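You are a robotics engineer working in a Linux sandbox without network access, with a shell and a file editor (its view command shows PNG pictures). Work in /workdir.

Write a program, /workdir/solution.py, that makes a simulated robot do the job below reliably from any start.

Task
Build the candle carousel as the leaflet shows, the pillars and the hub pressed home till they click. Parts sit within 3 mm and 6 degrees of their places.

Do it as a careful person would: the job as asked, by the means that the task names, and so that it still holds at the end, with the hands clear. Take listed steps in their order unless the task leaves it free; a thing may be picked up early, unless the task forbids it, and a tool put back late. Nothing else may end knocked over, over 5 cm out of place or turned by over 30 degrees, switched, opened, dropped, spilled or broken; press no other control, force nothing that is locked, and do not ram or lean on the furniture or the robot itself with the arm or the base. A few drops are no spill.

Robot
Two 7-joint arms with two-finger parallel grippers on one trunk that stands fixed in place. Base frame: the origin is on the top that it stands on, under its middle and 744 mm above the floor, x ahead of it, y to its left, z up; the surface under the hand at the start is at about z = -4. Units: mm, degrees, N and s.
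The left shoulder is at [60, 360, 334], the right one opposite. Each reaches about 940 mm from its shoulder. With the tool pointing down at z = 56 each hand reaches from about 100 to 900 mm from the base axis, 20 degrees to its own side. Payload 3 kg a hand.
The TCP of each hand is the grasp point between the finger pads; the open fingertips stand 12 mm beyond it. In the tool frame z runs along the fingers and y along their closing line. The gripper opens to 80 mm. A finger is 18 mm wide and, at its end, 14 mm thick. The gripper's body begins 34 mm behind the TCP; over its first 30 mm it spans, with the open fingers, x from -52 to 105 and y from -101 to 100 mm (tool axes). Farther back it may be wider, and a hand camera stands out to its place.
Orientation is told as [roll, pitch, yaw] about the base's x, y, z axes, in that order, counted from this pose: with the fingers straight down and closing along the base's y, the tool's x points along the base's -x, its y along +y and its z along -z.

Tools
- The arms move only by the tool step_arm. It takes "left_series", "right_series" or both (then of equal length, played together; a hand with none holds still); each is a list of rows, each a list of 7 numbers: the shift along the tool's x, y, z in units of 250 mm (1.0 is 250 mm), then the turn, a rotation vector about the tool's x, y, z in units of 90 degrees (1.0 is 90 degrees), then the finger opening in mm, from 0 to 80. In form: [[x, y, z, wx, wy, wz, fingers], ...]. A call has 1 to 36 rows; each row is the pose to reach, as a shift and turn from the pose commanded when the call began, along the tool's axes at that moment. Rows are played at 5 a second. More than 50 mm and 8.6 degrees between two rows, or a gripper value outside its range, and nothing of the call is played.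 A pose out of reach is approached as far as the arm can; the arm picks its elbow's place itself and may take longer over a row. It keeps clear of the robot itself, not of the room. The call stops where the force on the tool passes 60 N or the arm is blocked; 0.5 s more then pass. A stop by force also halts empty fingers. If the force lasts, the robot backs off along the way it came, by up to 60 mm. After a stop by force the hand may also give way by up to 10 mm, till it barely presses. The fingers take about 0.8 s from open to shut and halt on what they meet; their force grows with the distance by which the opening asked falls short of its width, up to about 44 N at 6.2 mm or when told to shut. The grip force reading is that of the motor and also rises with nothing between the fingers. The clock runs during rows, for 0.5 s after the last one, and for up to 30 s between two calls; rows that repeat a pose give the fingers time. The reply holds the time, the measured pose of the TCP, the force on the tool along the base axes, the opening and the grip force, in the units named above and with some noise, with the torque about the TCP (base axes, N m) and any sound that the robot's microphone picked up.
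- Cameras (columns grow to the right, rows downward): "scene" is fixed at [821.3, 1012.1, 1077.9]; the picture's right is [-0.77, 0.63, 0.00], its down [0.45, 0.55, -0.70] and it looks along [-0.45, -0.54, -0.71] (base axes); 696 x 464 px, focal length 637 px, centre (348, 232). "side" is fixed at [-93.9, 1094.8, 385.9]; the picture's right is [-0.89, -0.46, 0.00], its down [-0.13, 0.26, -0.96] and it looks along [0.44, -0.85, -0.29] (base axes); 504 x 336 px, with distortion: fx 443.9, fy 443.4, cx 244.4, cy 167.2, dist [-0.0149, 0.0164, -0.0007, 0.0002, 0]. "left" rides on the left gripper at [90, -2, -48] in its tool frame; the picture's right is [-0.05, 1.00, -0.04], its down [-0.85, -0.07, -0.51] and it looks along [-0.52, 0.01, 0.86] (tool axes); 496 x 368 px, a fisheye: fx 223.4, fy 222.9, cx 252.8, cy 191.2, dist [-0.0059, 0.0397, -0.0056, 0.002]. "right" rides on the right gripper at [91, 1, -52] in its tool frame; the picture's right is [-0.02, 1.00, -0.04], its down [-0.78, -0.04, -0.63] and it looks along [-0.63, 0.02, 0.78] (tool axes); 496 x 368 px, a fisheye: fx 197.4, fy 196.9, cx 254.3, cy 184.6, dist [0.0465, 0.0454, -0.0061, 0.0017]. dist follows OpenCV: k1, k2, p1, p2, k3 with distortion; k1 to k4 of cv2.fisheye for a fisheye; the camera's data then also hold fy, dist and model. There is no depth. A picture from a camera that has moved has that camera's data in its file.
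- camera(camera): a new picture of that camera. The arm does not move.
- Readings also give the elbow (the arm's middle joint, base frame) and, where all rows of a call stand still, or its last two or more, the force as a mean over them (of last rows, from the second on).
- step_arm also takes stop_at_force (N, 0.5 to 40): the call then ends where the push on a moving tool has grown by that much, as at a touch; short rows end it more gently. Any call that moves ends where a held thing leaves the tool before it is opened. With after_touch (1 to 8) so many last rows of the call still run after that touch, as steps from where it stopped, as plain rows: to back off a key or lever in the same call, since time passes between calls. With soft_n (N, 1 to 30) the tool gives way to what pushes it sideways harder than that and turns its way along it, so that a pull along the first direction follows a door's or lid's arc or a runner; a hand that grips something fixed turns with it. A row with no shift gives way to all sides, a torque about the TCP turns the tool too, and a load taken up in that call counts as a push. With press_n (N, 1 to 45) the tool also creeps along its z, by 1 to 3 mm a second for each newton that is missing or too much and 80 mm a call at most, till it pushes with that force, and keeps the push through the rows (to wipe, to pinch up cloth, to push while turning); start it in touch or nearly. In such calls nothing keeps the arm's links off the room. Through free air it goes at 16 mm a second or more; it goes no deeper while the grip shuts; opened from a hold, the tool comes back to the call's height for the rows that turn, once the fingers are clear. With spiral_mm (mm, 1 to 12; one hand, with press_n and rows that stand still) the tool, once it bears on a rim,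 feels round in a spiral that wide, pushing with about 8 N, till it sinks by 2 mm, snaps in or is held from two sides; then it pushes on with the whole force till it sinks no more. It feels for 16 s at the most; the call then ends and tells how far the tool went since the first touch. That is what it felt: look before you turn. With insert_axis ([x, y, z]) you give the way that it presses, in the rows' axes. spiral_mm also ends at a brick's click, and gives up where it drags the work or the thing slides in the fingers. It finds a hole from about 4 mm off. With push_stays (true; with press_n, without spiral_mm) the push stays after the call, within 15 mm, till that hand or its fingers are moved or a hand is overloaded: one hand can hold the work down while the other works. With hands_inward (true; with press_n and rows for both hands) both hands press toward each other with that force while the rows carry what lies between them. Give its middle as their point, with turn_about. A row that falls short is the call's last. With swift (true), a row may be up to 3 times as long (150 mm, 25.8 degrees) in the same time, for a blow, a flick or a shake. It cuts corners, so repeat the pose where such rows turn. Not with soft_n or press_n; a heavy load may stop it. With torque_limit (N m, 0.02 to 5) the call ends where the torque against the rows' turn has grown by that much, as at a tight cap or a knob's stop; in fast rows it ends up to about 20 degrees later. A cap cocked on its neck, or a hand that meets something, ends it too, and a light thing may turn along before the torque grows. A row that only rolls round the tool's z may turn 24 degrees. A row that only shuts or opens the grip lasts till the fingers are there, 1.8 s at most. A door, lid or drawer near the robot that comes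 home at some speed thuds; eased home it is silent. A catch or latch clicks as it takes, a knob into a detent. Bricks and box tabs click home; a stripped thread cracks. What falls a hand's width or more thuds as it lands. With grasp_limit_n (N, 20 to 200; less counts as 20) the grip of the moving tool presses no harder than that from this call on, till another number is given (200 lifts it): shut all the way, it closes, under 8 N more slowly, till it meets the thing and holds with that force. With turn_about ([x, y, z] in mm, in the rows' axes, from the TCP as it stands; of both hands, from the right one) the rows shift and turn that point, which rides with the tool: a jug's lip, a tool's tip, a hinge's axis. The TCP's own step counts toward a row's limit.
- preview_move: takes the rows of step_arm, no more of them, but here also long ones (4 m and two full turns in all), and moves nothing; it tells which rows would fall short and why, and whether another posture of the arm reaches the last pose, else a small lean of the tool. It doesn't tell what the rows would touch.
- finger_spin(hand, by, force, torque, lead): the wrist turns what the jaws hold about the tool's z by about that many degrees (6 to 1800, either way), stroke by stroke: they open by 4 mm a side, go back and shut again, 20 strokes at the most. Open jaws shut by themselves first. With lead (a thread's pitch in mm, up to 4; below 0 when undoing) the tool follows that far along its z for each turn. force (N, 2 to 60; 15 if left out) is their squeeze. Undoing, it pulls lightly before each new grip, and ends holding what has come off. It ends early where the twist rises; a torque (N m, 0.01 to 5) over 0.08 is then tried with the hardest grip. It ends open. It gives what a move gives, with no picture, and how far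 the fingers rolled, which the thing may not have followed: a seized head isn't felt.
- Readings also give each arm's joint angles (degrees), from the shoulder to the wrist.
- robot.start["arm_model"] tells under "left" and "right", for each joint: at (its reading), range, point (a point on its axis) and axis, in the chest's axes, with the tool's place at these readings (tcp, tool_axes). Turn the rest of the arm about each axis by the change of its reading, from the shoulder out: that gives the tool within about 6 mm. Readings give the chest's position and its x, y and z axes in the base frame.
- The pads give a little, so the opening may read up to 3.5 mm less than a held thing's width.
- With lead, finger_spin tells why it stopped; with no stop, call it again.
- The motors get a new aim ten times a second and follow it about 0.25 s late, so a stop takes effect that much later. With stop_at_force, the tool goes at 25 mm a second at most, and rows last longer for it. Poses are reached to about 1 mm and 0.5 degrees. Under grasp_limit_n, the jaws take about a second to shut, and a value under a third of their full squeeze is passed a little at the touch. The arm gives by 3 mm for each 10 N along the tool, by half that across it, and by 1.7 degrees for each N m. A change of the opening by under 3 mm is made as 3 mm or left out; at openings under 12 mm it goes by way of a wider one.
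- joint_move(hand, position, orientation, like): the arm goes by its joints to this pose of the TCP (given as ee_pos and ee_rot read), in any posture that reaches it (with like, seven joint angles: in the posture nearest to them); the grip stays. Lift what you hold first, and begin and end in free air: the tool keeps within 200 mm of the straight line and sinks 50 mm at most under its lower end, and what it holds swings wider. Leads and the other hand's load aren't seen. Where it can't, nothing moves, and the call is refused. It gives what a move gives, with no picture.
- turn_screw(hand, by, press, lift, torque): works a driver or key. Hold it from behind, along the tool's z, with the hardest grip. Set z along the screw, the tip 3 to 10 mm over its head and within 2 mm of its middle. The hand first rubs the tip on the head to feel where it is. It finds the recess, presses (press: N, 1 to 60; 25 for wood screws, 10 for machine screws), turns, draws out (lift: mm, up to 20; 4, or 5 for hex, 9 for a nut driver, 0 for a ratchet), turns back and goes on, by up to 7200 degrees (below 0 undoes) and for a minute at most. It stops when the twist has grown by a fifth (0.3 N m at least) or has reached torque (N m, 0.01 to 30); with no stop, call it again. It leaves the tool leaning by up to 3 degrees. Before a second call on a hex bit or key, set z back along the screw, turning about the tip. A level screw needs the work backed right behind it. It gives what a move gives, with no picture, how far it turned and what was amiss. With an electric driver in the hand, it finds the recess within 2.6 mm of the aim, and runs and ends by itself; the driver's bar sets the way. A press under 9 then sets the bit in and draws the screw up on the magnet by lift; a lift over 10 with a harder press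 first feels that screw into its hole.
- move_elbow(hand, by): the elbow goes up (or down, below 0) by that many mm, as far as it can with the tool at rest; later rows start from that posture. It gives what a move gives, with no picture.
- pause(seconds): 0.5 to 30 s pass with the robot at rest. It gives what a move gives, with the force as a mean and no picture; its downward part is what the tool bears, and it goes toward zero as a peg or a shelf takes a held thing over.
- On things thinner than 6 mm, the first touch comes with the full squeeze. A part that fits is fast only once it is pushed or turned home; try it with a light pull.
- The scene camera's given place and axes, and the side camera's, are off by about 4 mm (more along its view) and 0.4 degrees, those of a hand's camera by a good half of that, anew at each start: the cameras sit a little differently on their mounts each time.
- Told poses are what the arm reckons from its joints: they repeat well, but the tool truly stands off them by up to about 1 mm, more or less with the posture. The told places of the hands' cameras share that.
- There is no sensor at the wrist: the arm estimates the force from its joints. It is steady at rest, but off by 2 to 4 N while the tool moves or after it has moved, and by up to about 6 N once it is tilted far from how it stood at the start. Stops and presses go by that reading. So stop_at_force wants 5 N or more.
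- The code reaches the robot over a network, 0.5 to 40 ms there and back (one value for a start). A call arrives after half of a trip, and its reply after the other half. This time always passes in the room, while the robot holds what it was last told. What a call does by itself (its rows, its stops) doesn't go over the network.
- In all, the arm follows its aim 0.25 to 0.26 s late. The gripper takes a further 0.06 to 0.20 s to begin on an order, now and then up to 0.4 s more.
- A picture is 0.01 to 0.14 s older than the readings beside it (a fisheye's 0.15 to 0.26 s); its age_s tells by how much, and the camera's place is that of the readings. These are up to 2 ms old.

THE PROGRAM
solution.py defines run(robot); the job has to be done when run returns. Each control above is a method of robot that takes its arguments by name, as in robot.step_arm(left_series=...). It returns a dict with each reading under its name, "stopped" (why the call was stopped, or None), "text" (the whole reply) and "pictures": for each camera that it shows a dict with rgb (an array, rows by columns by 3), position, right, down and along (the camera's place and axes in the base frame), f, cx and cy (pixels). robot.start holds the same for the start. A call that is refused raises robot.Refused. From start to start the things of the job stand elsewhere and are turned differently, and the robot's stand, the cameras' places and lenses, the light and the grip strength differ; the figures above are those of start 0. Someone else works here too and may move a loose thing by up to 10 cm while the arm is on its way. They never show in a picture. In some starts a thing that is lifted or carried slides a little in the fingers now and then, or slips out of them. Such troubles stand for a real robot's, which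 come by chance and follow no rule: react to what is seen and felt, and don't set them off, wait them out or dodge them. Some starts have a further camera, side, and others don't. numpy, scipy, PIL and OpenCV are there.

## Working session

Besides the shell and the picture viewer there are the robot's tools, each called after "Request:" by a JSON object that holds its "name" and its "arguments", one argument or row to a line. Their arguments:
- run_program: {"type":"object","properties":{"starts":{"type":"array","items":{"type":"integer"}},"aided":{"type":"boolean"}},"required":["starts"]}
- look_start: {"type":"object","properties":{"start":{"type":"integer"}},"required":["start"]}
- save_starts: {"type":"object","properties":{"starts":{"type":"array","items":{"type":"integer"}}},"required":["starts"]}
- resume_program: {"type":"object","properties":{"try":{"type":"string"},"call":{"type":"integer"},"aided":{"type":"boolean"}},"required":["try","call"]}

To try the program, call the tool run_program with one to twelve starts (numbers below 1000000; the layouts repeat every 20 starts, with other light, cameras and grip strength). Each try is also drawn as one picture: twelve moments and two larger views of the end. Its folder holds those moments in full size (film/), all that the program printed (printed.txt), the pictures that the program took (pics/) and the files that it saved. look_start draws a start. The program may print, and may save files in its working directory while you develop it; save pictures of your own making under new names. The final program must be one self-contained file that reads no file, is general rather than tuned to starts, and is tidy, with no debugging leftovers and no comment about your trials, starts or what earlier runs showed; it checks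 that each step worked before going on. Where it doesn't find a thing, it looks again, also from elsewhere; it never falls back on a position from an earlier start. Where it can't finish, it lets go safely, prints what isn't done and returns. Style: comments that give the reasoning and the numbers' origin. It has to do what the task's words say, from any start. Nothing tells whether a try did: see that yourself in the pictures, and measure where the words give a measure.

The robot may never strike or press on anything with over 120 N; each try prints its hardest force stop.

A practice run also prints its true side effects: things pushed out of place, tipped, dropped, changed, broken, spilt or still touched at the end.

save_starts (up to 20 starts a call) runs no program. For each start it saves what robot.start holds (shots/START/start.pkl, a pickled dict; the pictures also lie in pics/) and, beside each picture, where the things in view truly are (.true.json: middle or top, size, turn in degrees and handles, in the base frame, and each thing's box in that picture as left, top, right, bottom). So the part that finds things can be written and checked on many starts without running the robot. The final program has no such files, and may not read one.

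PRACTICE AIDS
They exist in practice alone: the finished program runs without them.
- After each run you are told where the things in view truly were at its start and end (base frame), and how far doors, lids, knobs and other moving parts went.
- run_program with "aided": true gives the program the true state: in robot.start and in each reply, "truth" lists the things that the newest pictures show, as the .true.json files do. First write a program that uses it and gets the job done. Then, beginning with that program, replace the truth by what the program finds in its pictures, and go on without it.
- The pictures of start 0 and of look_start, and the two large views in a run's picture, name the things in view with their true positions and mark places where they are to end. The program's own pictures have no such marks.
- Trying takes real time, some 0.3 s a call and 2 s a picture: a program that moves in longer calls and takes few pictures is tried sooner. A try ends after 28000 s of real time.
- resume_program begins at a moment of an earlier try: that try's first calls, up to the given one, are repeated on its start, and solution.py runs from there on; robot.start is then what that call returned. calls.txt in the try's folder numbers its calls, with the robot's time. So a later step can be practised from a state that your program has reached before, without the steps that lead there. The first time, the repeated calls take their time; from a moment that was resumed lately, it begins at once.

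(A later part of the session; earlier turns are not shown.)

```bash
cd /workdir && grep -n "end for end" src/g_world.py && python3 dev/calls.py 048_start60 left 285 312 | cut -c1-220; cat src/c_kin.py
```

```text
171:                guesses.append(guess @ pose(2 * shape.middle, turn((180, 0, 0))))  # it looks much alike end for end
286 step_ 339.1 497.3 208.4 F -0.3 0.0 0.0 w 38.7 q -28 -32 3 170 2 42 100 [0.0, 0.0, 0.0]
287 step_ 339.1 497.3 288.3 F -0.2 0.8 -0.1 w 38.7 q -29 -42 2 163 2 58 100 [0.1, -0.2, -80.0]
288 joint 412.8 585.2 308.8 F -2.1 0.1 3.2 w 38.7 q -48 -33 17 163 -71 19 33 
289 joint 307.1 474.1 184.3 F -1.1 0.2 1.5 w 38.7 q -70 -25 33 164 -140 -22 -36 
290 step_ 306.8 475.1 64.6 F -0.9 0.1 1.6 w 38.7 q -37 5 7 162 -160 7 -15 [-40.9, -0.8, 112.7]
291 pause 306.9 475.0 64.4 F -1.0 -0.1 1.3 w 38.7 q -37 5 7 162 -159 7 -15 
293 step_ 310.2 477.9 49.2 F -1.7 -0.6 1.9 w 38.7 q -35 7 7 164 -157 17 -16 [-0.6, 0.1, 15.8]
294 step_ 320.0 484.7 16.7 F -1.2 -0.2 2.2 w 38.7 q -36 15 8 160 -161 22 -12 [-3.1, 2.1, 37.0] stopped in row 8 (left hand): the force on the tool changed by as much as was asked; the commanded pose now lies on the row's
295 step_ 320.3 484.5 16.8 F -1.3 0.8 2.8 w 38.7 q -36 15 8 160 -160 22 -13 [0.1, 0.5, 2.6] stopped in row 1 (left hand): the force on the tool changed by as much as was asked; the commanded pose now lies on the row's li
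296 step_ 320.3 484.1 19.0 F -1.3 1.5 2.1 w 38.7 q -36 15 8 161 -160 22 -13 [0.8, -0.1, -1.6]
297 pause 320.4 484.2 19.0 F -1.3 1.5 2.1 w 38.7 q -36 15 8 161 -160 22 -13 
299 step_ 321.3 486.1 19.1 F -1.8 0.0 1.5 w 38.7 q -36 15 8 160 -160 21 -13 [1.0, -0.3, 0.5]
300 step_ 321.0 485.1 18.8 F -2.5 -0.9 1.5 w 38.7 q -36 15 8 160 -160 21 -13 [-0.7, 0.7, -0.2]
301 step_ 320.9 485.2 18.7 F -2.4 -0.9 1.6 w 23.0 q -36 15 8 160 -160 21 -13 [0.0, 0.0, 0.0]
302 step_ 320.9 485.3 26.6 F -2.0 0.9 1.3 w 23.0 q -36 13 8 161 -159 20 -14 [3.4, -0.3, -7.2]
303 step_ 307.7 473.7 63.2 F -1.8 0.1 0.8 w 23.0 q -35 3 7 165 -156 14 -17 [-0.0, -0.0, -40.0]
304 step_ 307.9 474.3 102.6 F -1.2 0.5 -0.5 w 23.0 q -37 -7 6 167 -149 6 -26 [17.1, -1.5, -36.1]
305 step_ 347.9 492.4 222.9 F -1.5 -0.2 1.1 w 23.0 q -83 -33 44 159 -129 -28 -44 [90.7, 5.8, -89.8]
306 joint_move it found no way there; nothing moved
307 joint_move it found no way there; nothing moved
308 step_ 347.8 492.0 86.4 F -1.1 -0.2 3.6 w 23.0 q -51 2 20 160 -147 8 -29 [-89.1, 6.5, 187.5] stopped in row 25 (left hand): the force on the tool changed by as much as was asked; the commanded pose now lies on the row
309 step_ 348.2 492.5 86.4 F -1.4 0.9 4.1 w 23.0 q -51 2 20 160 -147 8 -29 [-30.2, 1.9, 64.4] stopped in row 2 (left hand): the force on the tool changed by as much as was asked; the commanded pose now lies on the row's 
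310 step_ 347.9 492.3 86.1 F -1.7 0.4 0.6 w 39.0 q -51 2 20 160 -147 8 -29 [0.0, 0.0, 0.0]
311 step_ 347.9 492.4 86.2 F -1.7 0.4 0.6 w 30.1 q -51 2 20 160 -147 8 -29 [0.0, 0.0, 0.0]
312 step_ 347.6 491.8 165.5 F -2.2 -1.2 1.4 w 30.1 q -74 -20 36 165 -117 -11 -61 [34.0, -2.1, -72.0]

class Chain:
    """An arm's kinematics, from robot.start["arm_model"]; it serves to choose postures."""

    def __init__(self, model, chest):
        self.zero = np.array(model["at"], float)
        self.low, self.high = np.array(model["range"], float).T
        self.points = apply(chest, model["point"])
        self.axes = unit(np.array(model["axis"], float) @ chest[:3, :3].T)
        tool = Rotation.from_matrix(np.array(model["tool_axes"], float).T).as_matrix()
        self.tool = chest @ pose(model["tcp"], tool)
        self.shoulder = self.points[0]

    def forward(self, joints):
        """The tool's pose, and a point on each joint's axis with that axis."""
        R, t = np.eye(3), np.zeros(3)
        points, axes = np.empty((7, 3)), np.empty((7, 3))
        for i, change in enumerate(joints - self.zero):
            points[i], axes[i] = R @ self.points[i] + t, R @ self.axes[i]
            R = R @ turn(self.axes[i] * change)
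            t = points[i] - R @ self.points[i]
        return pose(t, R) @ self.tool, points, axes

    def is_easy(self, joints):
        """Whether every joint has some degrees left; nearer to a limit the robot swings its elbow out."""
        return joints is not None and np.minimum(joints - self.low, self.high - joints).min() > 2.5

    def solve(self, goal, seed, tidying=0):
        """Joints near seed that reach goal, or None.

        For the first tidying steps the spare freedom raises the elbow (third joint to 0) and avoids limits.
        """
        joints = np.array(seed, float)
        for step in range(tidying + 30):
            T, points, axes = self.forward(joints)
            # 300 mm of shift count like one radian of turn.
            miss = np.r_[(goal[:3, 3] - T[:3, 3]) / 300, cv2.Rodrigues(goal[:3, :3] @ T[:3, :3].T)[0].ravel()]
            if step > tidying and norm(miss) < 0.002:
                return joints
            J = np.vstack([np.cross(axes, T[:3, 3] - points).T / 300, axes.T])
            back = J.T @ np.linalg.inv(J @ J.T + 0.002 * np.eye(6))
            change = np.degrees(back @ miss)
            if step < tidying:
                wish = np.clip(joints, self.low + 20, self.high - 20) - joints
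                wish[2] = -0.4 * joints[2]
                change += wish - back @ (J @ wish)
            change *= min(1.0, 25 / max(np.abs(change).max(), 1e-9))
            joints = np.clip(joints + change, self.low + 1, self.high - 1)
        return None

    def postures(self, goal):
        """The distinct elbow-up postures that reach goal, the least twisted forearm first."""
        found = []
        heading = bearing(goal[:3, 3] - 200 * goal[:3, 2] - self.shoulder) * self.axes[0, 2]
        for twist in (0, 100, -100):
            seed = vec(heading, 0, 0, 130, twist, 60, -45)
            # The last joint only rolls the tool, so its seed follows from the roll that is missing.
            T, _, axes = self.forward(seed)
            x_axis = turn_onto(goal[:3, 2], T[:3, 2]) @ goal[:3, 0]
            seed[6] += np.degrees(np.arctan2(np.cross(T[:3, 0], x_axis) @ axes[6], T[:3, 0] @ x_axis))
            joints = self.solve(goal, seed, tidying=14)
            # With a straight wrist and a twisted forearm the arm can hardly lift the tool.
            if not self.is_easy(joints) or abs(joints[2]) > 20 or (joints[5] < 8 and abs(joints[4]) > 30):
                continue
            if all(norm(joints - other) > 40 for other in found):
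                found.append(joints)
        return sorted(found, key=lambda joints: abs(joints[4]))
```

```bash
cd /workdir/dev && cat calls.py; cat > t72.py <<'E'
import pickle,glob,numpy as np
np.set_printoptions(precision=0,suppress=True,linewidth=200)
import subprocess
for f in subprocess.run("grep -l 'joint_move was refused' /workdir/runs/0[34]*/printed.txt",shell=True,capture_output=True,text=True).stdout.split():
    try: L=pickle.load(open(f.replace('printed.txt','log.pkl'),'rb'))
    except Exception as e: print(f,'no log'); continue
    last=None;c=0
    for nm,a,o in L:
        if nm=='joint_move' and not isinstance(o,dict):
            h=a['hand']; c+=1
            if c<3: print(f.split('/')[-2],h,np.array(last[h+'_ee_pos']),np.array(last[h+'_joint angles']),'->',np.array(a['position']),np.array(a['like']),str(o)[:40])
        if isinstance(o,dict) and 'left_ee_pos' in o: last=o
from snapl import load
G,b=load('048_start60',285); c=b.arms[0].chain; print(c.low,c.high)
E
python3 t72.py
```

```text
"calls.py run hand from to : readings by call number"
import pickle,sys,re
r,h,a,b=sys.argv[1:5]
L=pickle.load(open(f'/workdir/runs/{r}/log.pkl','rb'))
m=re.search(r'^RESUME=\((\d+)',open(f'/workdir/runs/{r}/solution.py').read(),re.M); n0=int(m[1]) if m else 0
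for i,(n,k,o) in enumerate(L):
    if int(a)<=i+n0<=int(b):
        if isinstance(o,str): print(i+n0,n,o[:200]); continue
        if h+'_ee_pos' not in o: continue
        ex=[l[:160] for l in o['text'].split('\n') if not l.startswith(('clock','left_','right_','chest','left joints','right joints'))]
        row=(k or {}).get(h+'_series')
        print(i+n0,n[:5],*o[h+'_ee_pos'],'F',*o[h+'_wrist_force'],'w',o[h+'_gripper_width'],'q',*[round(x) for x in o[h+'_joint angles']],[round(x*250,1) for x in row[-1][:3]] if row else '',*ex)
042_start7 right [448.  35. 144.] [ 48.  38.   2.  91. -12.  90. -13.] -> [287. 283. 138.] [ 69.  35.  -0. 100.  22.  42.  95.] it found no way there; nothing moved
043_start30 right [425.  46. 276.] [  44.    3.    4.  123.   -0.   54. -103.] -> [219. 230. 443.] [ 75.   9.  -0.  91.   0.  80. -57.] it found no way there; nothing moved
047_start57 right [ 671. -341.  384.] [ -2.   4.   6. 108.  -6.  59. -76.] -> [366. 353. 182.] [  67.   41.    0.   86.  -11.   34. -152.] it found no way there; nothing moved
048_start60 left [348. 492. 223.] [ -83.  -33.   44.  159. -129.  -28.  -44.] -> [527. 303. 319.] [-14. -24.  19. 156. -51.  14.   1.] it found no way there; nothing moved
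048_start60 left [348. 492. 223.] [ -83.  -33.   44.  159. -129.  -28.  -44.] -> [560. 622. 524.] [-48. -21.  22. 130. -64.  31. -27.] it found no way there; nothing moved
[-164.  -99. -164.    6. -164.  -33. -209.] [164.  99. 164. 174. 164. 179. 119.]
```

```bash
cd /workdir/dev && python3 - <<'E'
from ed import *
sub('h_arm','''        except Refused:
            self.barred = np.vstack([self.barred, (*T[:3, 3], 40)])
            raise
''','''        except Refused:
            if len(self.barred):  # another way did no better, so the tool is led along this one row by row
                return self.move([self.chain.forward(on)[0] for on in np.linspace(self.joints, joints, 7)[1:]])
            self.barred = vec(*T[:3, 3], 40)[None]
            raise
''')
sub('h_arm','# balls round the points to which the robot found no way','# a ball round the point to which the robot found no way')
sub('h_arm','''            if not (first and route):
''','''            if not (first and route):
                self.barred = self.barred[:0]
''')
E
cd ..; python3 -c "
import pickle
print([k for k in pickle.load(open('runs/048_start60/snaps.pkl','rb')) if 270<k<320])"; python3 dev/build.py resume=048_start60:302 stop=candle; dev/pp.sh 048_start61 800 1100 190 | grep -v "feel miss\|held vane\|sight hub\|sight crown" | head -40; grep -n "FORCED" runs/048_start61/printed.txt
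```

```text
[272, 285, 302, 306, 307, 310]
2559 lines
[818 977s] check vane agr 0.95 n 178 in seat [0.2 0.2 0.7] lean 1.7 yaw 0.1 |  [0.2 0.1 1. ] foot 226.0 tilt 2 yaw -67.0
[818 977s] SLIDE [ 314.1 -298.3 -1. ] lean 0.0 yaw -8.6 [array([ 36., -80.]), array([180., -80.])]
[824 985s] sight tray agr 0.91 n 514 d [-1.8 0. -0. ] rot [ 0. 0. -0.] 
[828 989s] sight tray agr 0.85 n 1077 d [-0.3 -0.2 -0. ] rot [0. 0. 0.1] 
[839 1008s] sight tray agr 0.91 n 437 d [ 0.8 -0.9 0. ] rot [-0. 0. -0.2] 
[839 1008s] PICK vane right [ 522. -394. 44.] yaw -84 tilt 2 cost 2.8 q [ -4. 13. -0. 144. 5. 24. 75.] cpu 144
[843 1013s] sight vane agr 0.98 n 152 d [-0.4 0.1 -1.1] rot [ 0.5 -0. 0.1] |  [-0.1 0.1 -0.9] foot 7.0 tilt 2 yaw -83.0
[847 1017s] sight vane agr 0.99 n 341 d [ 0.2 -0.5 -0.7] rot [-0.7 -0.4 -0. ] |  [-0.2 0.4 -0.8] foot 7.0 tilt 2 yaw -83.0
[855 1024s] rack vane [ 4.26 1198. ]
[855 1024s] width 10.6 exp 11.5
[855 1024s] PLACE vane right [386. 27. 260.] yaw -7 tilt 1 cost 14.0 q [ 50. -5. -0. 129. 1. 56. 56.] cpu 145
[883 1053s] check vane agr 0.98 n 145 in seat [ 0.6 0. -0.2] lean 2.3 yaw -0.0 |  [-0. -0.1 -0.3] foot 226.0 tilt 2 yaw -8.0
[883 1053s] PICK vane right [ 475. -399. 44.] yaw -83 tilt 2 cost 3.0 q [ -5. 8. -0. 152. 5. 22. 74.] cpu 152
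[888 1061s] sight vane agr 0.98 n 150 d [ 0.5 -0.3 -1.5] rot [ 0.4 -1.8 -0.3] |  [ 0.1 0.9 -0.7] foot 7.0 tilt 2 yaw -83.0
[892 1065s] sight vane agr 0.99 n 341 d [-0.2 -0.3 -0.3] rot [-0.4 0.1 0.1] |  [ 0.2 1.1 -0.7] foot 7.0 tilt 2 yaw -83.0
[898 1070s] rack vane [ 3.1 1204. ]
[898 1070s] width 10.6 exp 11.5
[898 1070s] PLACE vane right [334. 65. 262.] yaw 112 tilt 0 cost 15.9 q [ 57. -6. 0. 129. -1. 56. -54.] cpu 152
[923 1100s] check vane agr 0.95 n 144 in seat [ 0.3 -0.4 -0.1] lean 2.2 yaw 0.1 |  [ 0.2 -0.4 -0.5] foot 227.0 tilt 1 yaw 112.0
103:[239 319s] !! FORCED DROP toadstool [329. 453. 185.]
183:[426 557s] !! FORCED DROP candle [401. 211. 199.]
260:[618 762s] !! FORCED DROP crown [ 407. -139.  179.]
415:[988 1177s] !! FORCED DROP vane [ 437. -178.  279.]
```

Request:
{"name": "run_program", "arguments": {
  "starts": []
}}

```text
refused: 1 to 12 whole numbers below 1000000
```

Request:
{"name": "resume_program", "arguments": {
  "try": "048_start60",
  "call": 302,
  "aided": true
}}

```text
start 60: the program ran to its end; ended at 610 s after 117 calls; force stops 0; side effects: the hand isn't clear of cc fir; picture: runs/049_start60/film.png
truly, at the start (base frame, mm): carousel base middle [362.0, 183.0, 17.0], turned -105.0 degrees; spindle middle [481.0, 424.0, 100.0], turned -81.0 degrees; carousel disc middle [292.0, 418.0, 16.0], turned -76.0 degrees; fir tree middle [227.0, 486.0, 29.0], turned -48.0 degrees; toadstool middle [205.0, 581.0, 23.0], turned 109.0 degrees; wooden bell middle [306.0, 544.0, 24.0], turned 148.0 degrees; three-armed crown middle [416.0, -66.0, 19.0], turned 76.0 degrees; vane middle [229.0, -225.0, 23.0], turned -95.0 degrees; vane middle [275.0, -229.0, 23.0], turned -95.0 degrees; vane middle [321.0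, -234.0, 23.0], turned -95.0 degrees; vane middle [367.0, -238.0, 23.0], turned -95.0 degrees; vane middle [413.0, -242.0, 23.0], turned -95.0 degrees; vane middle [459.0, -247.0, 23.0], turned -95.0 degrees; small red candle middle [352.0, 531.0, 34.0], turned -41.0 degrees; small red candle middle [351.0, 491.0, 34.0], turned -1.0 degrees; small red candle middle [363.0, 449.0, 34.0], turned 20.0 degrees
truly, at the end (base frame, mm): carousel base middle [362.0, 183.0, 17.0], turned -105.0 degrees; spindle middle [362.0, 184.0, 116.0], turned -118.0 degrees; carousel disc middle [363.0, 183.0, 60.0], turned -106.0 degrees; fir tree middle [332.0, 192.0, 78.0], turned -76.0 degrees; toadstool middle [370.0, 152.0, 72.0], turned 9.0 degrees; wooden bell middle [386.0, 206.0, 73.0], turned 108.0 degrees; three-armed crown middle [416.0, -66.0, 19.0], turned 76.0 degrees; vane middle [229.0, -225.0, 23.0], turned -95.0 degrees; vane middle [275.0, -229.0, 23.0], turned -95.0 degrees; vane middle [321.0, -234.0, 23.0], turned -95.0 degrees; vane middle [367.0, -238.0, 23.0], turned -95.0 degrees; vane middle [413.0, -242.0, 23.0], turned -95.0 degrees; vane middle [459.0, -247.0, 23.0], turned -95.0 degrees; small red candle middle [352.0, 532.0, 34.0], turned -41.0 degrees; small red candle middle [351.0, 491.0, 34.0], turned -1.0 degrees; small red candle middle [363.0, 449.0, 34.0], turned 20.0 degrees
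```

```bash
cd /workdir; dev/pp.sh 048_start61 988 1400 190 | head -50
```

```text
[988 1177s] !! FORCED DROP vane [ 437. -178. 279.]
[989 1178s] >> step_arm None ['heard: thud']
[992 1182s] !! vane: the vane left the fingers
[1000 1192s] search vane {} [] 1.5s
[1000 1192s] search vane {'fallen': True} [('[574.9 -47.8 19.8] lean 113.4 yaw -134.4', 0.78)] 2.6s
[1000 1192s] !! vane: no hand can take it
[1008 1208s] search vane {} [] 1.1s
[1008 1208s] search vane {'fallen': True} [('[ 534.4 -201.6 -2.2] lean 29.6 yaw -149.8', 0.97)] 1.7s
[1008 1208s] PICK vane right [ 516. -226. 8.] yaw 18 tilt -0 cost 10.5 q [ 16. 19. -0. 141. 0. 19. -2.] cpu 182
[1014 1219s] sight vane agr 0.95 n 183 d [0.7 1.8 1.3] rot [-0.1 -0.2 0.1] |  [ 0.3 0.1 -0. ] foot -25.0 tilt 32 yaw -150.0
[1017 1223s] feel miss [-0.5 -0.3 15.5] dF [ 1.1 0.7 -0.4]
[1018 1224s] !! vane: the fingers touched something on their way down
[1025 1232s] search vane {} [('[ 374.9 -365.6 9.9] lean 3.0 yaw 3.0', 0.59)] 1.2s
[1025 1232s] PICK vane right [ 518. -225. 9.] yaw -162 tilt 0 cost 10.8 q [ 16. 20. -0. 141. 0. 20. -182.] cpu 186
[1029 1242s] sight vane agr 0.97 n 153 d [-1.5 -0.6 -1.3] rot [-1.3 -0.3 -0.3] |  [1.8 0.8 1.5] foot -25.0 tilt 32 yaw -149.0
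[1032 1246s] feel miss [ 0.4 0.2 16.4] dF [ 0.2 -0.6 1.4]
[1033 1246s] !! vane: the fingers touched something on their way down
[1041 1260s] search vane {} [('[ 545.5 -128.9 10.4] lean 2.0 yaw 75.4', 0.66)] 1.3s
[1041 1260s] PICK vane right [ 519. -224. 8.] yaw 18 tilt -0 cost 18.3 q [ 16. 20. -0. 141. 0. 20. -2.] cpu 190
[1045 1268s] sight vane agr 0.89 n 178 d [ 1.4 -2.1 0.2] rot [-5.8 -4.3 -1.3] |  [-0.4 0.9 0.6] foot -25.0 tilt 32 yaw -149.0
[1048 1271s] feel miss [-0.1 0.2 13.7] dF [ 0.4 1.1 -0.5]
[1049 1272s] !! vane: the fingers touched something on their way down
[1056 1280s] search vane {} [('[ 544.4 -206.3 -3.7] lean 16.3 yaw -148.2', 0.86)] 0.2s
[1056 1280s] PICK vane right [ 481. -248. 9.] yaw 84 tilt 0 cost 20.0 q [ 15. 14. -0. 149. 0. 17. -69.] cpu 193
[1060 1286s] sight vane agr 0.91 n 63 d [-0.3 2.1 -0.5] rot [ 0.6 -0.3 -0.3] |  [ 0.3 -1.6 1.8] foot -25.0 tilt 32 yaw -149.0
[1063 1290s] feel miss [ 0.5 -0.4 17.5] dF [-0.9 0.2 0.8]
[1064 1291s] !! vane: the fingers touched something on their way down
[1071 1301s] search vane {} [('[ 539.2 -199.6 -1.9] lean 30.6 yaw -149.6', 0.98)] 0.2s
[1071 1301s] PICK vane right [ 521. -224. 9.] yaw -162 tilt -0 cost 22.0 q [ 16. 20. -0. 140. 0. 20. -182.] cpu 195
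[1076 1311s] sight vane agr 0.97 n 149 d [-2. -0.2 -0.6] rot [-0.5 0.3 0. ] |  [2. 0.3 1.3] foot -25.0 tilt 32 yaw -149.0
[1079 1314s] feel miss [ 0.6 -0.2 16.8] dF [-1.1 -0.2 0. ]
[1080 1315s] !! vane: the fingers touched something on their way down
[1088 1328s] search vane {} [('[ 546.4 -132.3 10.2] lean 1.7 yaw 76.5', 0.61)] 1.1s
[1088 1328s] PICK vane right [ 540. -198. 10.] yaw -90 tilt 10 cost 21.0 q [ 17. 21. 1. 136. 26. 21. 85.] cpu 199
[1093 1340s] sight vane agr 0.92 n 72 d [-0.6 -2.4 -2.5] rot [ 1.8 2.6 -0.7] |  [0.7 2. 2.6] foot -25.0 tilt 32 yaw -150.0
[1097 1345s] feel miss [-0. -0.1 4.4] dF [0.8 0.5 0.5]
[1098 1346s] !! vane: the fingers touched something on their way down
[1105 1354s] search vane {} [('[ 547. -208.5 -2.5] lean 16.7 yaw -149.1', 0.91)] 0.2s
[1105 1354s] PICK vane right [ 483. -248. 10.] yaw -96 tilt 10 cost 22.0 q [ 27. 15. -9. 148. 41. 18. 75.] cpu 201
[1110 1364s] sight vane agr 0.93 n 188 d [0.1 0.2 0.2] rot [ 0.7 1.7 -0.3] |  [-0. 0.3 -0.4] foot -25.0 tilt 32 yaw -150.0
[1113 1368s] feel miss [ 0.5 0.1 16. ] dF [-0.1 2.1 -0.5]
[1114 1369s] !! vane: the fingers touched something on their way down
[1121 1376s] search vane {} [('[ 546.2 -129.1 10.5] lean 2.0 yaw 75.6', 0.65)] 1.1s
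[1121 1376s] PICK vane right [ 540. -214. 16.] yaw 18 tilt -10 cost 23.5 q [ 17. 21. 0. 142. 1. 7. -2.] cpu 205
[1126 1385s] sight vane agr 0.97 n 214 d [-0.5 -0.3 1.3] rot [-0.9 -0.3 -0. ] |  [ 0.4 0.6 -0.7] foot -25.0 tilt 32 yaw -150.0
[1128 1388s] feel miss [ 0.3 -0.1 0.4] dF [-0.5 -0.5 0. ]
[1130 1389s] sight vane agr 0.94 n 545 d [-0.2 0.5 0.1] rot [1. 0.6 0.3] |  [ 0.4 0.3 -0.7] foot -25.0 tilt 32 yaw -150.0
[1137 1400s] !! vane: the fingers shut to 14.4 mm
[1144 1408s] search vane {} [('[ 374.1 -368.3 9.6] lean 3.4 yaw 2.8', 0.58)] 1.0s
[1144 1408s] PICK vane right [ 472. -241. 12.] yaw 6 tilt 0 cost 8.6 q [ 16. 13. -0. 150. 0. 16. 10.] cpu 208
```

```bash
cd /workdir; dev/sum.sh 049; rm -f v/a.png; python3 dev/pics.py 048_start61:1008,1014,1060; dev/pp.sh 048_start61 1144 1500 170 | grep '!!\|PICK\|PLACE\|RETURN\|Not done' | head -30
```

```text
== 049_start60
[307 448s] !! tree: joint_move was refused: it found no way there; nothing moved
[318 466s] !! tree: it was put down, as this grip leads nowhere
[419 610s] STOPPED
[1144 1408s] PICK vane right [ 472. -241. 12.] yaw 6 tilt 0 cost 8.6 q [ 16. 13. -0. 150. 0. 16. 10.] cpu 208
[1166 1439s] !! vane: it was put down, as this grip leads nowhere
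[1182 1462s] PICK vane right [171. -8. 17.] yaw 24 tilt 0 cost 0.8 q [ 73. 8. -0. 161. 0. 11. 49.] cpu 225
[1200 1492s] !! vane: the right arm stopped: out of reach
[1215 1515s] PICK vane right [215. 23. 6.] yaw 30 tilt -10 cost 3.6 q [ 91. 12. -23. 158. -24. 3. 62.] cpu 241
[1221 1532s] !! vane: the vane does not show where it should be
[1234 1555s] PICK vane right [204. 13. 8.] yaw -126 tilt 10 cost 1.4 q [ 83. 13. -13. 160. -4. -3. -160.] cpu 257
[1252 1583s] !! vane: the fingers shut to 12.2 mm
[1260 1597s] PICK vane right [197. 10. 10.] yaw 60 tilt -10 cost 10.2 q [ 79. 13. -9. 161. -2. -4. 12.] cpu 262
[1276 1619s] !! vane: the fingers shut to 2.3 mm
[1292 1661s] PICK vane left [437. 268. 35.] yaw 66 tilt 0 cost 0.7 q [ 14. 1. -0. 158. 0. 20. 80.] cpu 283
[1296 1666s] !! vane: the vane does not show where it should be
[1296 1666s] !! GAVE UP vane the vane does not show where it should be
```

View /workdir/v/a.png

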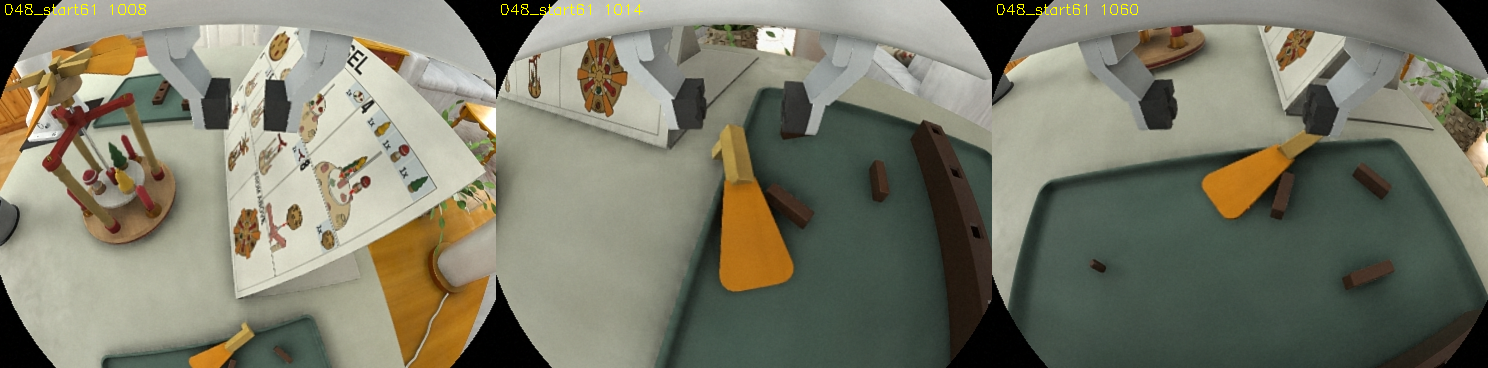

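```bash
cd /workdir; tail -8 runs/048_start61/printed.txt | cut -c1-300; cat dev/lab.py | head -40; cat dev/show.py | head -40
```

```text
[1315 1701s]   search vane {'fallen': True} [('[213.5  71.5  11.6] lean 76.3 yaw -129.2', 0.86)] 3.4s
[1315 1701s]   sight tray agr 0.93 n 527 d [-1.6 -4.6 -0. ] rot [-0.   0.  -0.3]  
[1317 1729s] >> step_arm stopped in row 34 (right hand): the force on the tool changed by as much as was asked; the commanded pose now lies on the row's line, as far along as the tool got []
[1318 1730s] >> step_arm stopped in row 2 (right hand): the force on the tool changed by as much as was asked; the commanded pose now lies on the row's line, as far along as the tool got []
[1318 1730s]   feel miss [-9.2 31.1 13.2] dF [-1.4  0.9  4.1]
[1322 1742s] !! Not done: the vane does not show where it should be; the fingers touched something on their way down; not mounted: vane
[1322 1742s] RETURNED
                                                                                                                                                                                                                                                                                                            
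import pickle,glob,sys,time
src=''.join(open(f).read() for f in sorted(glob.glob('/workdir/src/*.py')))
open('/tmp/lab_src.py','w').write(src)
exec(compile(src,'/tmp/lab_src.py','exec'))
np.set_printoptions(suppress=True,precision=2,linewidth=200)
def loadrun(path,gains=True):
    log=pickle.load(open(path,'rb')); cams={}; V={}
    for tag,p,T,w in log:
        key=p['f'],p['cx']; Th=p.get('holder',T); wh=p.get('hw',w); T=p.get('tool',T); w=p.get('w',w)
        if key not in cams:
            cams[key]=Camera(p,T); cams[key].gains=white_balance(p['rgb'])
        V[tag]=View(cams[key],p,w); V[tag].truth=p.get('truth'); V[tag].raw=p['rgb']; V[tag].holder=Th; V[tag].hw=wh; V[tag].tag=tag
    return V
def truth(v,n): return [t for t in v.truth if t['name']==n]
def tpose(t): return upright((*t['centre'][:2],t['foot_top_z'][0]),t['yaw'])
def overlay(v,items,size=480,pad=8,edges=True):
    "items: (line, T)"
    items=[(l,T) for l,T in items if len(l.points)]
    if not items: return np.zeros((size,size,3),np.uint8)
    P=np.vstack([v.pixels(apply(T,l.points)) for l,T in items]); c=(P.min(0)+P.max(0))/2; r=(P.max(0)-P.min(0)).max()/2+pad; k=size/2/r
    M=np.array([[-k,0,size/2+k*c[0]],[0,-k,size/2+k*c[1]]])
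    im=cv2.warpAffine(v.rgb,M,(size,size),flags=cv2.INTER_CUBIC); im=(255*np.clip(im/np.percentile(im,99.5),0,1)**0.8).astype(np.uint8)[:,:,::-1].copy()
    for l,T in items:
        ok=(np.abs(l.misses(T))<1.2)&(l.trust>0.15) if hasattr(l,'edges') else np.ones(len(l.points),bool)
        for p,o in zip(v.pixels(apply(T,l.points)),ok):
            q=M@np.r_[p,1]; cv2.circle(im,(int(q[0]*16),int(q[1]*16)),16,(255,255,0) if o else (255,0,255),-1,cv2.LINE_AA,4)
    return im
def save(ims,path,cols=4):
    ims=list(ims)
    pad=lambda m,h,w:np.pad(m,((0,h-m.shape[0]),(0,w-m.shape[1]),(0,0)))
    rows=[np.hstack([pad(m,max(k.shape[0] for k in ims[i:i+cols]),m.shape[1]) for m in ims[i:i+cols]]) for i in range(0,len(ims),cols)]
    cv2.imwrite(path,np.vstack([pad(r,r.shape[0],max(k.shape[1] for k in rows)) for r in rows]))
STARTS=[0,1,2,3,5,6,7,8,9,12,19]
def calrun(s):
    "views of run 006 with calibrated cameras; returns V, scale, base pose"
    import os
    V=loadrun(f'/workdir/runs/006_start{s}/log.pkl'); f=f'/tmp/cal{s}.pkl'
    t=truth(V['right_cal0'],'carousel base')[0]; sc=t['size'][0]/200
    if os.path.exists(f): M=pickle.load(open(f,'rb'))
    else:
"show.py run n1 n2 ... : overlays of the sightings made at these call numbers"
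from lab import *
from replay import replay
ns=list(map(int,sys.argv[2:])); G=replay(sys.argv[1],max(ns)); ims=[]
for n,tag,S in G['SIGHTS']:
    if n in ns:
        for v in S.views:
            im=overlay(v,[(l,S.pose) for l in S.lines if l.view is v],400)
            cv2.putText(im,f'{n} {tag} pic{v.n}',(3,14),0,.5,(0,255,255)); ims.append(im)
save(ims,'/workdir/v/a.png')
```

```bash
cd /workdir; dev/pp.sh 048_start61 1296 1330 200; python3 dev/calls.py 048_start61 right 1296 1320 | cut -c1-150; cd dev; cat > t73.py <<'E'
from views import views
import lab
G,b,V=views('048_start61',1008); globals().update({k:v for k,v in G.items() if k not in('print','__name__','run','views')})
w=b.world; t=w.the('tray'); ims=[]
for n in (1014,1060):
    v=V[n]; im=v.raw[:,:,::-1].copy(); im=cv2.resize(im,None,fx=1.5,fy=1.5)
    for p in v.pixels(t.skin[t.shape.skin[:,2]>8]): cv2.circle(im,(int(p[0]*1.5),int(p[1]*1.5)),1,(255,255,0),-1)
    ims.append(im[::-1,::-1])
lab.save(ims,'/workdir/v/a.png'); print(len(t.skin))
E
rm -f ../v/a.png; python3 t73.py
```

```text
[1296 1666s] sight vane agr 0.12 n 129 d [ 0.5 -0.8 -0. ] rot [ 1.7 -0.9 -2.5] |  [ -52.4 -182.3 207.9] foot 226.0 tilt 2 yaw 52.0
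[1296 1666s] !! vane: the vane does not show where it should be
[1296 1666s] !! GAVE UP vane the vane does not show where it should be
[1296 1666s] SLIDE [ 495.2 -378.7 -1. ] lean 0.0 yaw 6.5 [array([-145., 0.]), array([-181., 80.])]
[1309 1686s] search vane {} [] 1.3s
[1309 1686s] search vane {'fallen': True} [] 6.2s
[1315 1701s] search vane {} [] 1.7s
[1315 1701s] search vane {'fallen': True} [('[213.5 71.5 11.6] lean 76.3 yaw -129.2', 0.86)] 3.4s
[1315 1701s] sight tray agr 0.93 n 527 d [-1.6 -4.6 -0. ] rot [-0. 0. -0.3] 
[1318 1730s] feel miss [-9.2 31.1 13.2] dF [-1.4 0.9 4.1]
[1322 1742s] !! Not done: the vane does not show where it should be; the fingers touched something on their way down; not mounted: vane
[1322 1742s] RETURNED
 
1297 joint 240.7 -690.2 470.1 F 1.9 -1.3 -0.2 w 33.4 q -61 -33 0 130 0 83 -1 
1298 step_ 239.8 -689.3 470.3 F 1.9 -1.5 -0.1 w 46.4 q -61 -33 -1 130 0 83 -1 [0.0, 0.0, 0.0]
1299 joint 614.1 -365.6 75.2 F 1.5 -0.4 1.6 w 46.4 q -1 26 0 126 0 28 -7 
1300 pause 614.1 -365.7 75.1 F 1.5 -0.4 1.7 w 46.4 q -1 26 0 126 0 28 -7 
1302 step_ 615.2 -363.8 276.0 F 1.1 -0.1 -1.4 w 46.4 q -1 5 1 121 0 54 -7 [-1.2, 0.9, -200.5]
1303 joint 422.9 263.5 286.8 F 1.3 -0.9 0.5 w 46.4 q 60 34 0 77 0 70 52 
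1304 step_ 424.4 262.9 208.2 F 1.2 -0.1 0.3 w 46.4 q 59 38 0 82 0 60 51 [-0.7, -0.4, 79.5]
1305 pause 424.3 262.9 208.4 F 1.2 -0.3 0.0 w 46.4 q 60 38 0 82 0 60 51 
1307 joint 443.0 245.9 207.8 F -0.2 0.3 1.0 w 46.4 q 56 37 2 84 -1 60 -50 
1308 pause 442.9 246.0 207.8 F -0.1 0.3 1.0 w 46.4 q 56 37 2 84 -1 60 -50 
1310 joint 429.5 250.5 207.7 F 1.9 -0.3 0.2 w 46.4 q 58 36 1 85 0 59 1 
1311 pause 429.4 250.5 207.6 F 1.9 -0.2 0.2 w 46.4 q 58 36 1 85 0 59 0 
1313 joint 454.6 253.3 207.4 F -0.4 -1.3 1.4 w 46.4 q 57 40 1 79 0 62 -101 
1314 pause 454.6 253.3 207.5 F -0.4 -1.3 1.5 w 46.4 q 57 40 1 79 0 62 -101 
1316 step_ 501.3 62.3 152.9 F 1.1 -1.0 0.5 w 46.4 q 72 27 -30 114 19 44 25 [113.1, 160.6, 54.6]
1317 step_ 603.4 -339.7 38.2 F -1.0 0.7 4.2 w 46.4 q 32 34 -26 125 32 27 -26 [-62.0, -443.0, 126.6] stopped in row 34 (right hand): the force on the t
1318 step_ 603.3 -339.5 38.1 F -0.3 -0.1 4.6 w 46.4 q 32 34 -26 125 32 27 -26 [-5.8, -31.6, 13.6] stopped in row 2 (right hand): the force on the tool
1319 step_ 454.2 252.7 208.1 F 1.3 -1.0 0.6 w 46.4 q 55 40 3 79 -2 62 -100 [85.6, 603.9, -173.8]
1320 step_ 454.3 252.5 247.3 F 0.4 0.1 -1.1 w 46.4 q 54 37 4 77 -2 66 -100 [-0.7, 0.1, -39.4]
1202
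```

View /workdir/v/a.png

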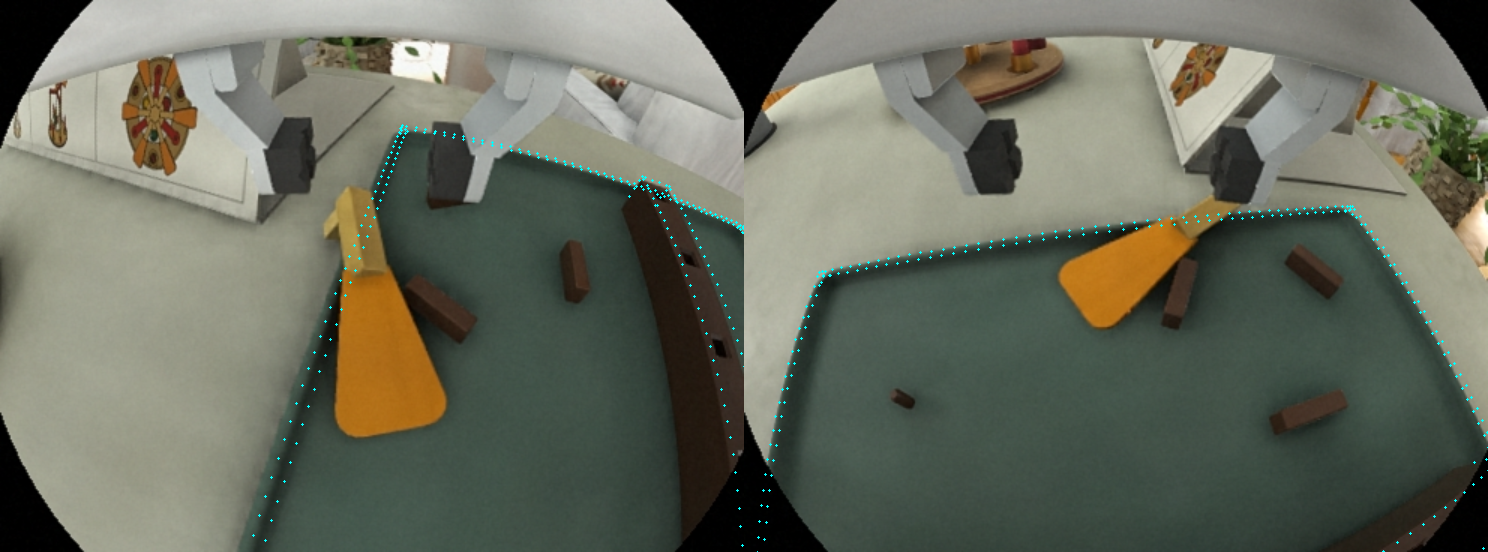

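```bash
cd /workdir/dev && python3 - <<'E'
from ed import *
sub('j_survey','''            thing.lost = True
        self.find_lost(arm)
        return bool(gone)
''','''            thing.lost = True
        if gone:
            self.find_lost(arm)
        return bool(gone)
''')
E
cd ..; dev/pp.sh 048_start61 1144 1280 190 | grep -v "search vane {} \[\]"; python3 dev/calls.py 048_start61 right 1190 1201 | cut -c1-150
```

```text
[1144 1408s] search vane {} [('[ 374.1 -368.3 9.6] lean 3.4 yaw 2.8', 0.58)] 1.0s
[1144 1408s] PICK vane right [ 472. -241. 12.] yaw 6 tilt 0 cost 8.6 q [ 16. 13. -0. 150. 0. 16. 10.] cpu 208
[1148 1415s] sight vane agr 0.97 n 142 d [0.8 0.3 0.5] rot [-0.4 -0.1 0. ] |  [-0.7 -0.2 -0.4] foot -22.0 tilt 44 yaw -163.0
[1150 1418s] feel miss [0.7 0.2 1. ] dF [ 0.1 -0.4 3.2]
[1152 1419s] sight vane agr 0.96 n 312 d [-1.1 -0.2 1.3] rot [-0.1 0.2 0.2] |  [ 0.4 0.1 -1.9] foot -22.0 tilt 44 yaw -162.0
[1158 1425s] width 33.8 exp 36.0
[1164 1437s] feel miss [ 0.1 -0.3 1.1] dF [0.3 0.6 0. ]
[1166 1439s] !! vane: it was put down, as this grip leads nowhere
[1174 1447s] search vane {'fallen': True} [('[224.5 53.2 -20.8] lean 15.6 yaw -124.5', 0.63)] 6.1s
[1182 1462s] search vane {'fallen': True} [('[200.3 70.5 0.5] lean 80.8 yaw -123.1', 0.94)] 3.5s
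[1182 1462s] PICK vane right [171. -8. 17.] yaw 24 tilt 0 cost 0.8 q [ 73. 8. -0. 161. 0. 11. 49.] cpu 225
[1188 1480s] sight vane agr 0.95 n 139 d [ 0.3 0.7 -0.3] rot [0.3 0.9 0.2] |  [-0.9 -0.8 0.5] foot -16.0 tilt 83 yaw -123.0
[1190 1483s] feel miss [-0.8 0.1 -0.1] dF [ 1.2 2.1 -2.6]
[1192 1484s] sight vane agr 0.94 n 326 d [-1.6 -1.4 1.7] rot [-0.9 1.6 -0.8] |  [ 1.1 0.4 -2.1] foot -16.0 tilt 83 yaw -123.0
[1200 1492s] !! vane: the right arm stopped: out of reach
[1208 1500s] search vane {'fallen': True} [('[236.1 29.4 -20. ] lean 20.4 yaw -142.0', 0.67)] 5.9s
[1215 1515s] search vane {'fallen': True} [('[233.8 31.8 -18.6] lean 17.2 yaw -140.6', 0.82)] 3.0s
[1215 1515s] PICK vane right [215. 23. 6.] yaw 30 tilt -10 cost 3.6 q [ 91. 12. -23. 158. -24. 3. 62.] cpu 241
[1221 1532s] sight vane agr 0.42 n 149 d [ 8.7 4.1 -6.7] rot [-1.7 -3.6 0.5] |  [-4.2 6.6 0.3] foot -16.0 tilt 83 yaw -141.0
[1221 1532s] !! vane: the vane does not show where it should be
[1228 1541s] search vane {'fallen': True} [('[237.1 21.1 -10.2] lean 42.0 yaw -146.1', 0.56)] 5.8s
[1234 1555s] search vane {'fallen': True} [('[221. 56. -1.5] lean 82.0 yaw -141.2', 0.89)] 3.3s
[1234 1555s] PICK vane right [204. 13. 8.] yaw -126 tilt 10 cost 1.4 q [ 83. 13. -13. 160. -4. -3. -160.] cpu 257
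[1239 1570s] sight vane agr 0.91 n 184 d [-1.8 -1.5 -1.1] rot [-1.6 1.8 -0.1] |  [1. 1.7 1.3] foot -16.0 tilt 83 yaw -141.0
[1242 1574s] feel miss [ 0.2 -0.7 1.2] dF [-0.7 0.8 0.3]
[1245 1576s] sight vane agr 0.91 n 450 d [0.4 1.2 4.1] rot [ 0.8 -1.8 0.5] |  [ 0.5 0.9 -1.6] foot -16.0 tilt 83 yaw -141.0
[1252 1583s] !! vane: the fingers shut to 12.2 mm
[1260 1597s] PICK vane right [197. 10. 10.] yaw 60 tilt -10 cost 10.2 q [ 79. 13. -9. 161. -2. -4. 12.] cpu 262
[1265 1608s] sight vane agr 0.86 n 185 d [-0.7 0.1 2.6] rot [0.2 1. 0.1] |  [-0. 0.3 -0.3] foot -16.0 tilt 83 yaw -127.0
[1267 1611s] feel miss [0.2 0.1 0.5] dF [-1.5 -2.2 0.3]
[1269 1612s] sight vane agr 0.85 n 414 d [-0.4 -0.7 1. ] rot [-0.1 0.2 -0. ] |  [ 0.4 1. -1.4] foot -16.0 tilt 83 yaw -127.0
[1276 1619s] !! vane: the fingers shut to 2.3 mm
 
1190 step_ 171.1 -7.8 16.8 F 1.2 2.1 -0.7 w 41.8 q 68 20 3 158 -2 2 49 [-0.1, -0.1, 34.5]
1191 pause 171.2 -7.7 17.0 F 1.3 2.2 -0.5 w 41.8 q 68 20 3 158 -2 2 49 
1193 step_ 169.6 -8.0 21.2 F 1.2 0.9 -0.3 w 41.8 q 66 18 6 158 -1 5 48 [1.8, -0.1, -3.5]
1194 step_ 169.7 -9.4 19.9 F 1.3 0.9 0.1 w 41.8 q 66 19 6 158 -1 5 48 [0.1, -0.6, 0.7]
1195 step_ 169.7 -8.1 20.1 F 1.3 0.6 -0.1 w 41.8 q 66 19 6 158 -1 5 48 [-0.3, 0.7, -0.6]
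1196 step_ 169.1 -8.8 21.1 F 1.6 0.8 0.1 w 41.8 q 66 18 6 158 -1 5 48 [0.2, -0.4, -0.4]
1197 step_ 170.6 -8.0 27.9 F 0.4 -4.9 20.6 w 1.5 q 66 17 6 158 -1 6 49 [0.0, 0.0, 0.0]
1198 step_ 170.6 -8.0 27.9 F 1.4 0.6 -0.4 w 41.8 q 66 17 6 158 -1 6 49 [0.0, 0.0, 0.0]
1199 step_ 169.8 -10.0 60.8 F 0.7 1.5 -0.5 w 41.8 q 67 9 5 161 -2 9 50 [1.6, -0.1, -39.3]
1200 pause 170.1 -9.6 60.6 F 0.6 1.4 -0.8 w 41.8 q 67 10 5 161 -2 9 50 
1201 step_ 169.8 -9.2 99.9 F 0.5 0.1 -0.6 w 41.8 q 66 1 7 162 1 17 47 [-0.2, 0.2, -39.8]
```

```bash
cd /workdir; for d in runs/04[2-8]_*; do n=$(grep -c "touched something" $d/printed.txt); m=$(grep -c "shut to" $d/printed.txt); k=$(grep -c "left the fingers" $d/printed.txt); p=$(grep -c "leads nowhere" $d/printed.txt); [ $((n+m+k)) -gt 0 ] && echo -n "$(basename $d | sed s/start//) t$n s$m d$k p$p; "; done; echo; dev/pp.sh 048_start70 200 1500 170 | head -0; grep '!!\|PICK tree\|PICK vane\|heard: th\|passed' runs/048_start70/printed.txt | sed 's/  */ /g' | cut -c1-150 | head -70
```

```text
042_21 t1 s0 d1 p0; 042_32 t0 s1 d0 p0; 042_33 t11 s0 d0 p0; 042_38 t2 s0 d0 p0; 043_21 t1 s0 d1 p0; 043_22 t1 s0 d0 p0; 043_23 t0 s0 d1 p0; 043_24 t0 s0 d1 p0; 043_30 t2 s0 d2 p0; 044_44 t0 s0 d1 p0; 044_7 t0 s0 d1 p0; 047_50 t0 s0 d1 p0; 047_54 t0 s0 d1 p0; 047_67 t0 s0 d1 p0; 048_60 t0 s0 d4 p0; 048_61 t8 s3 d4 p1; 048_62 t0 s3 d2 p0; 048_63 t0 s1 d4 p1; 048_64 t2 s0 d3 p1; 048_65 t0 s0 d3 p0; 048_66 t0 s0 d4 p0; 048_68 t0 s0 d4 p0; 048_70 t20 s5 d5 p9; 048_71 t0 s0 d4 p0; 
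[79 132s] !! PLAN {'bell': 0, 'candle': 0, 'hub': 0, 'vane': 2}
[188 262s] PICK tree left [261. 390. 38.] yaw 42 tilt 30 cost 0.5 q [-15. -6. -5. 167. 14. 48. 10.] cpu 54
[202 277s] !! toadstool: the tree slid in the fingers
[212 292s] !! side tree agr 0.88 n 77 tcp [2.9 0.1 9.5] rot [ 0.2 -0.9 0.1] foot [ 2.4 -0. 9.3] w 16.2 | true mid-mine [-0.2 -1. -1.9] foot 5.0 tilt 0
[214 296s] !! toadstool: the tree left the fingers
[226 322s] !! the tree is not where it was
[235 339s] !! toadstool: something was moved
[285 418s] !! FORCED DROP bell [360. 268. 138.]
[289 424s] !! bell: the bell left the fingers
[314 460s] !! bell: the fingers shut to 11.6 mm
[339 491s] !! bell: the fingers shut to 17.3 mm
[354 520s] !! the tree is not where it was
[361 529s] !! bell: something was moved
[370 544s] !! bell: the fingers touched something on their way down
[385 572s] !! the candle is not where it was
[392 583s] !! bell: something was moved
[404 603s] !! bell: the fingers touched something on their way down
[429 639s] !! bell: the fingers shut to 24.0 mm
[463 687s] !! side bell agr 0.61 n 95 tcp [-0.6 0.6 -1. ] rot [ 0.1 -0.1 0.1] foot [-0.6 0.6 -1. ] w 18.6 | true mid-mine [-0.9 3.1 0.1] foot 386.0 ti
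[502 734s] PICK tree left [300. 394. 21.] yaw 11 tilt 19 cost 0.0 q [ -9. -3. 1. 171. -2. 32. 6.] cpu 132
[507 742s] !! the tree is not where it was
[507 742s] !! the candle is not where it was
[520 758s] !! tree: something was moved
[520 758s] PICK tree left [307. 402. 11.] yaw 7 tilt 14 cost 5.1 q [ -5. 1. -5. 170. 4. 24. -8.] cpu 135
[527 767s] !! tree: the fingers touched something on their way down
[534 774s] PICK tree left [306. 402. 15.] yaw -173 tilt -15 cost 3.2 q [ -8. -0. -2. 170. 4. 25. -187.] cpu 137
[542 788s] !! tree: the fingers touched something on their way down
[549 798s] PICK tree left [307. 402. 17.] yaw 7 tilt 23 cost 12.8 q [ -9. 1. -1. 167. 2. 36. -5.] cpu 140
[556 808s] !! tree: the fingers touched something on their way down
[563 814s] PICK tree left [307. 402. 17.] yaw 7 tilt 21 cost 21.1 q [ -9. -0. -1. 168. 2. 33. -6.] cpu 143
[570 824s] !! tree: the fingers touched something on their way down
[577 830s] PICK tree left [307. 402. 20.] yaw -174 tilt -12 cost 19.5 q [ -32. -2. 21. 171. 19. 26. -204.] cpu 146
[585 849s] !! tree: the fingers touched something on their way down
[592 858s] PICK tree left [307. 402. 16.] yaw 6 tilt 21 cost 31.7 q [ -9. -0. -1. 168. 2. 33. -6.] cpu 150
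[599 868s] !! tree: the fingers touched something on their way down
[606 875s] PICK tree left [307. 402. 16.] yaw 6 tilt 21 cost 42.6 q [ -9. 0. -1. 168. 2. 33. -6.] cpu 155
[613 887s] !! tree: the fingers touched something on their way down
[620 893s] PICK tree left [306. 402. 20.] yaw -174 tilt -12 cost 30.4 q [ -35. -2. 24. 171. 18. 26. -204.] cpu 159
[628 912s] !! tree: the fingers touched something on their way down
[635 922s] PICK tree left [306. 401. 18.] yaw -173 tilt -14 cost 31.5 q [ -9. -2. -1. 171. 4. 24. -187.] cpu 163
[642 937s] !! tree: the fingers touched something on their way down
[649 947s] PICK tree left [281. 398. 16.] yaw 12 tilt 20 cost 0.2 q [ -9. -1. -1. 170. 1. 31. 1.] cpu 168
[657 960s] !! tree: the fingers touched something on their way down
[664 967s] PICK tree left [290. 401. 14.] yaw -18 tilt 20 cost 3.1 q [-16. -0. 10. 169. -16. 30. -9.] cpu 174
[672 980s] !! tree: the fingers touched something on their way down
[679 987s] PICK tree left [306. 402. 16.] yaw 7 tilt 22 cost 52.7 q [ -9. 0. -1. 167. 2. 34. -6.] cpu 179
[687 1000s] !! tree: the fingers touched something on their way down
[694 1006s] PICK tree left [281. 398. 15.] yaw 12 tilt 20 cost 10.9 q [ -9. -1. -1. 170. 1. 31. 1.] cpu 185
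[702 1020s] !! tree: the fingers touched something on their way down
[709 1027s] PICK tree left [305. 401. 21.] yaw -174 tilt -12 cost 48.5 q [ -34. -2. 23. 171. 19. 26. -204.] cpu 189
[718 1046s] !! tree: the fingers touched something on their way down
[726 1056s] PICK tree left [288. 400. 20.] yaw -17 tilt 19 cost 10.2 q [-14. -2. 9. 170. -15. 31. -10.] cpu 194
[734 1068s] !! tree: the fingers touched something on their way down
[734 1068s] !! GAVE UP toadstool the fingers touched something on their way down
[740 1075s] !! the pillar is not where it was
[740 1075s] !! the candle is not where it was
[753 1092s] !! candle: something was moved
[769 1108s] !! FORCED DROP candle [409. 223. 168.]
[770 1109s] >> step_arm None ['heard: thud']
[773 1113s] !! candle: the candle left the fingers
[823 1162s] !! the pillar is not where it was
[823 1162s] !! the candle is not where it was
[836 1182s] !! candle: something was moved
[840 1188s] !! the pillar is not where it was
[847 1196s] !! candle: something was moved
[1016 1366s] !! pillar: the fingers touched something on their way down
[1110 1470s] !! crown: a close look calls for another plan
[1161 1523s] !! FORCED DROP hub [ 228. -298. 125.]
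[1165 1529s] !! hub: the hub left the fingers
[1216 1578s] PICK vane right [ 452. -370. 45.] yaw -83 tilt 2 cost 3.2 q [ -0. 5. -1. 157. 6. 19. 76.] cpu 232
```

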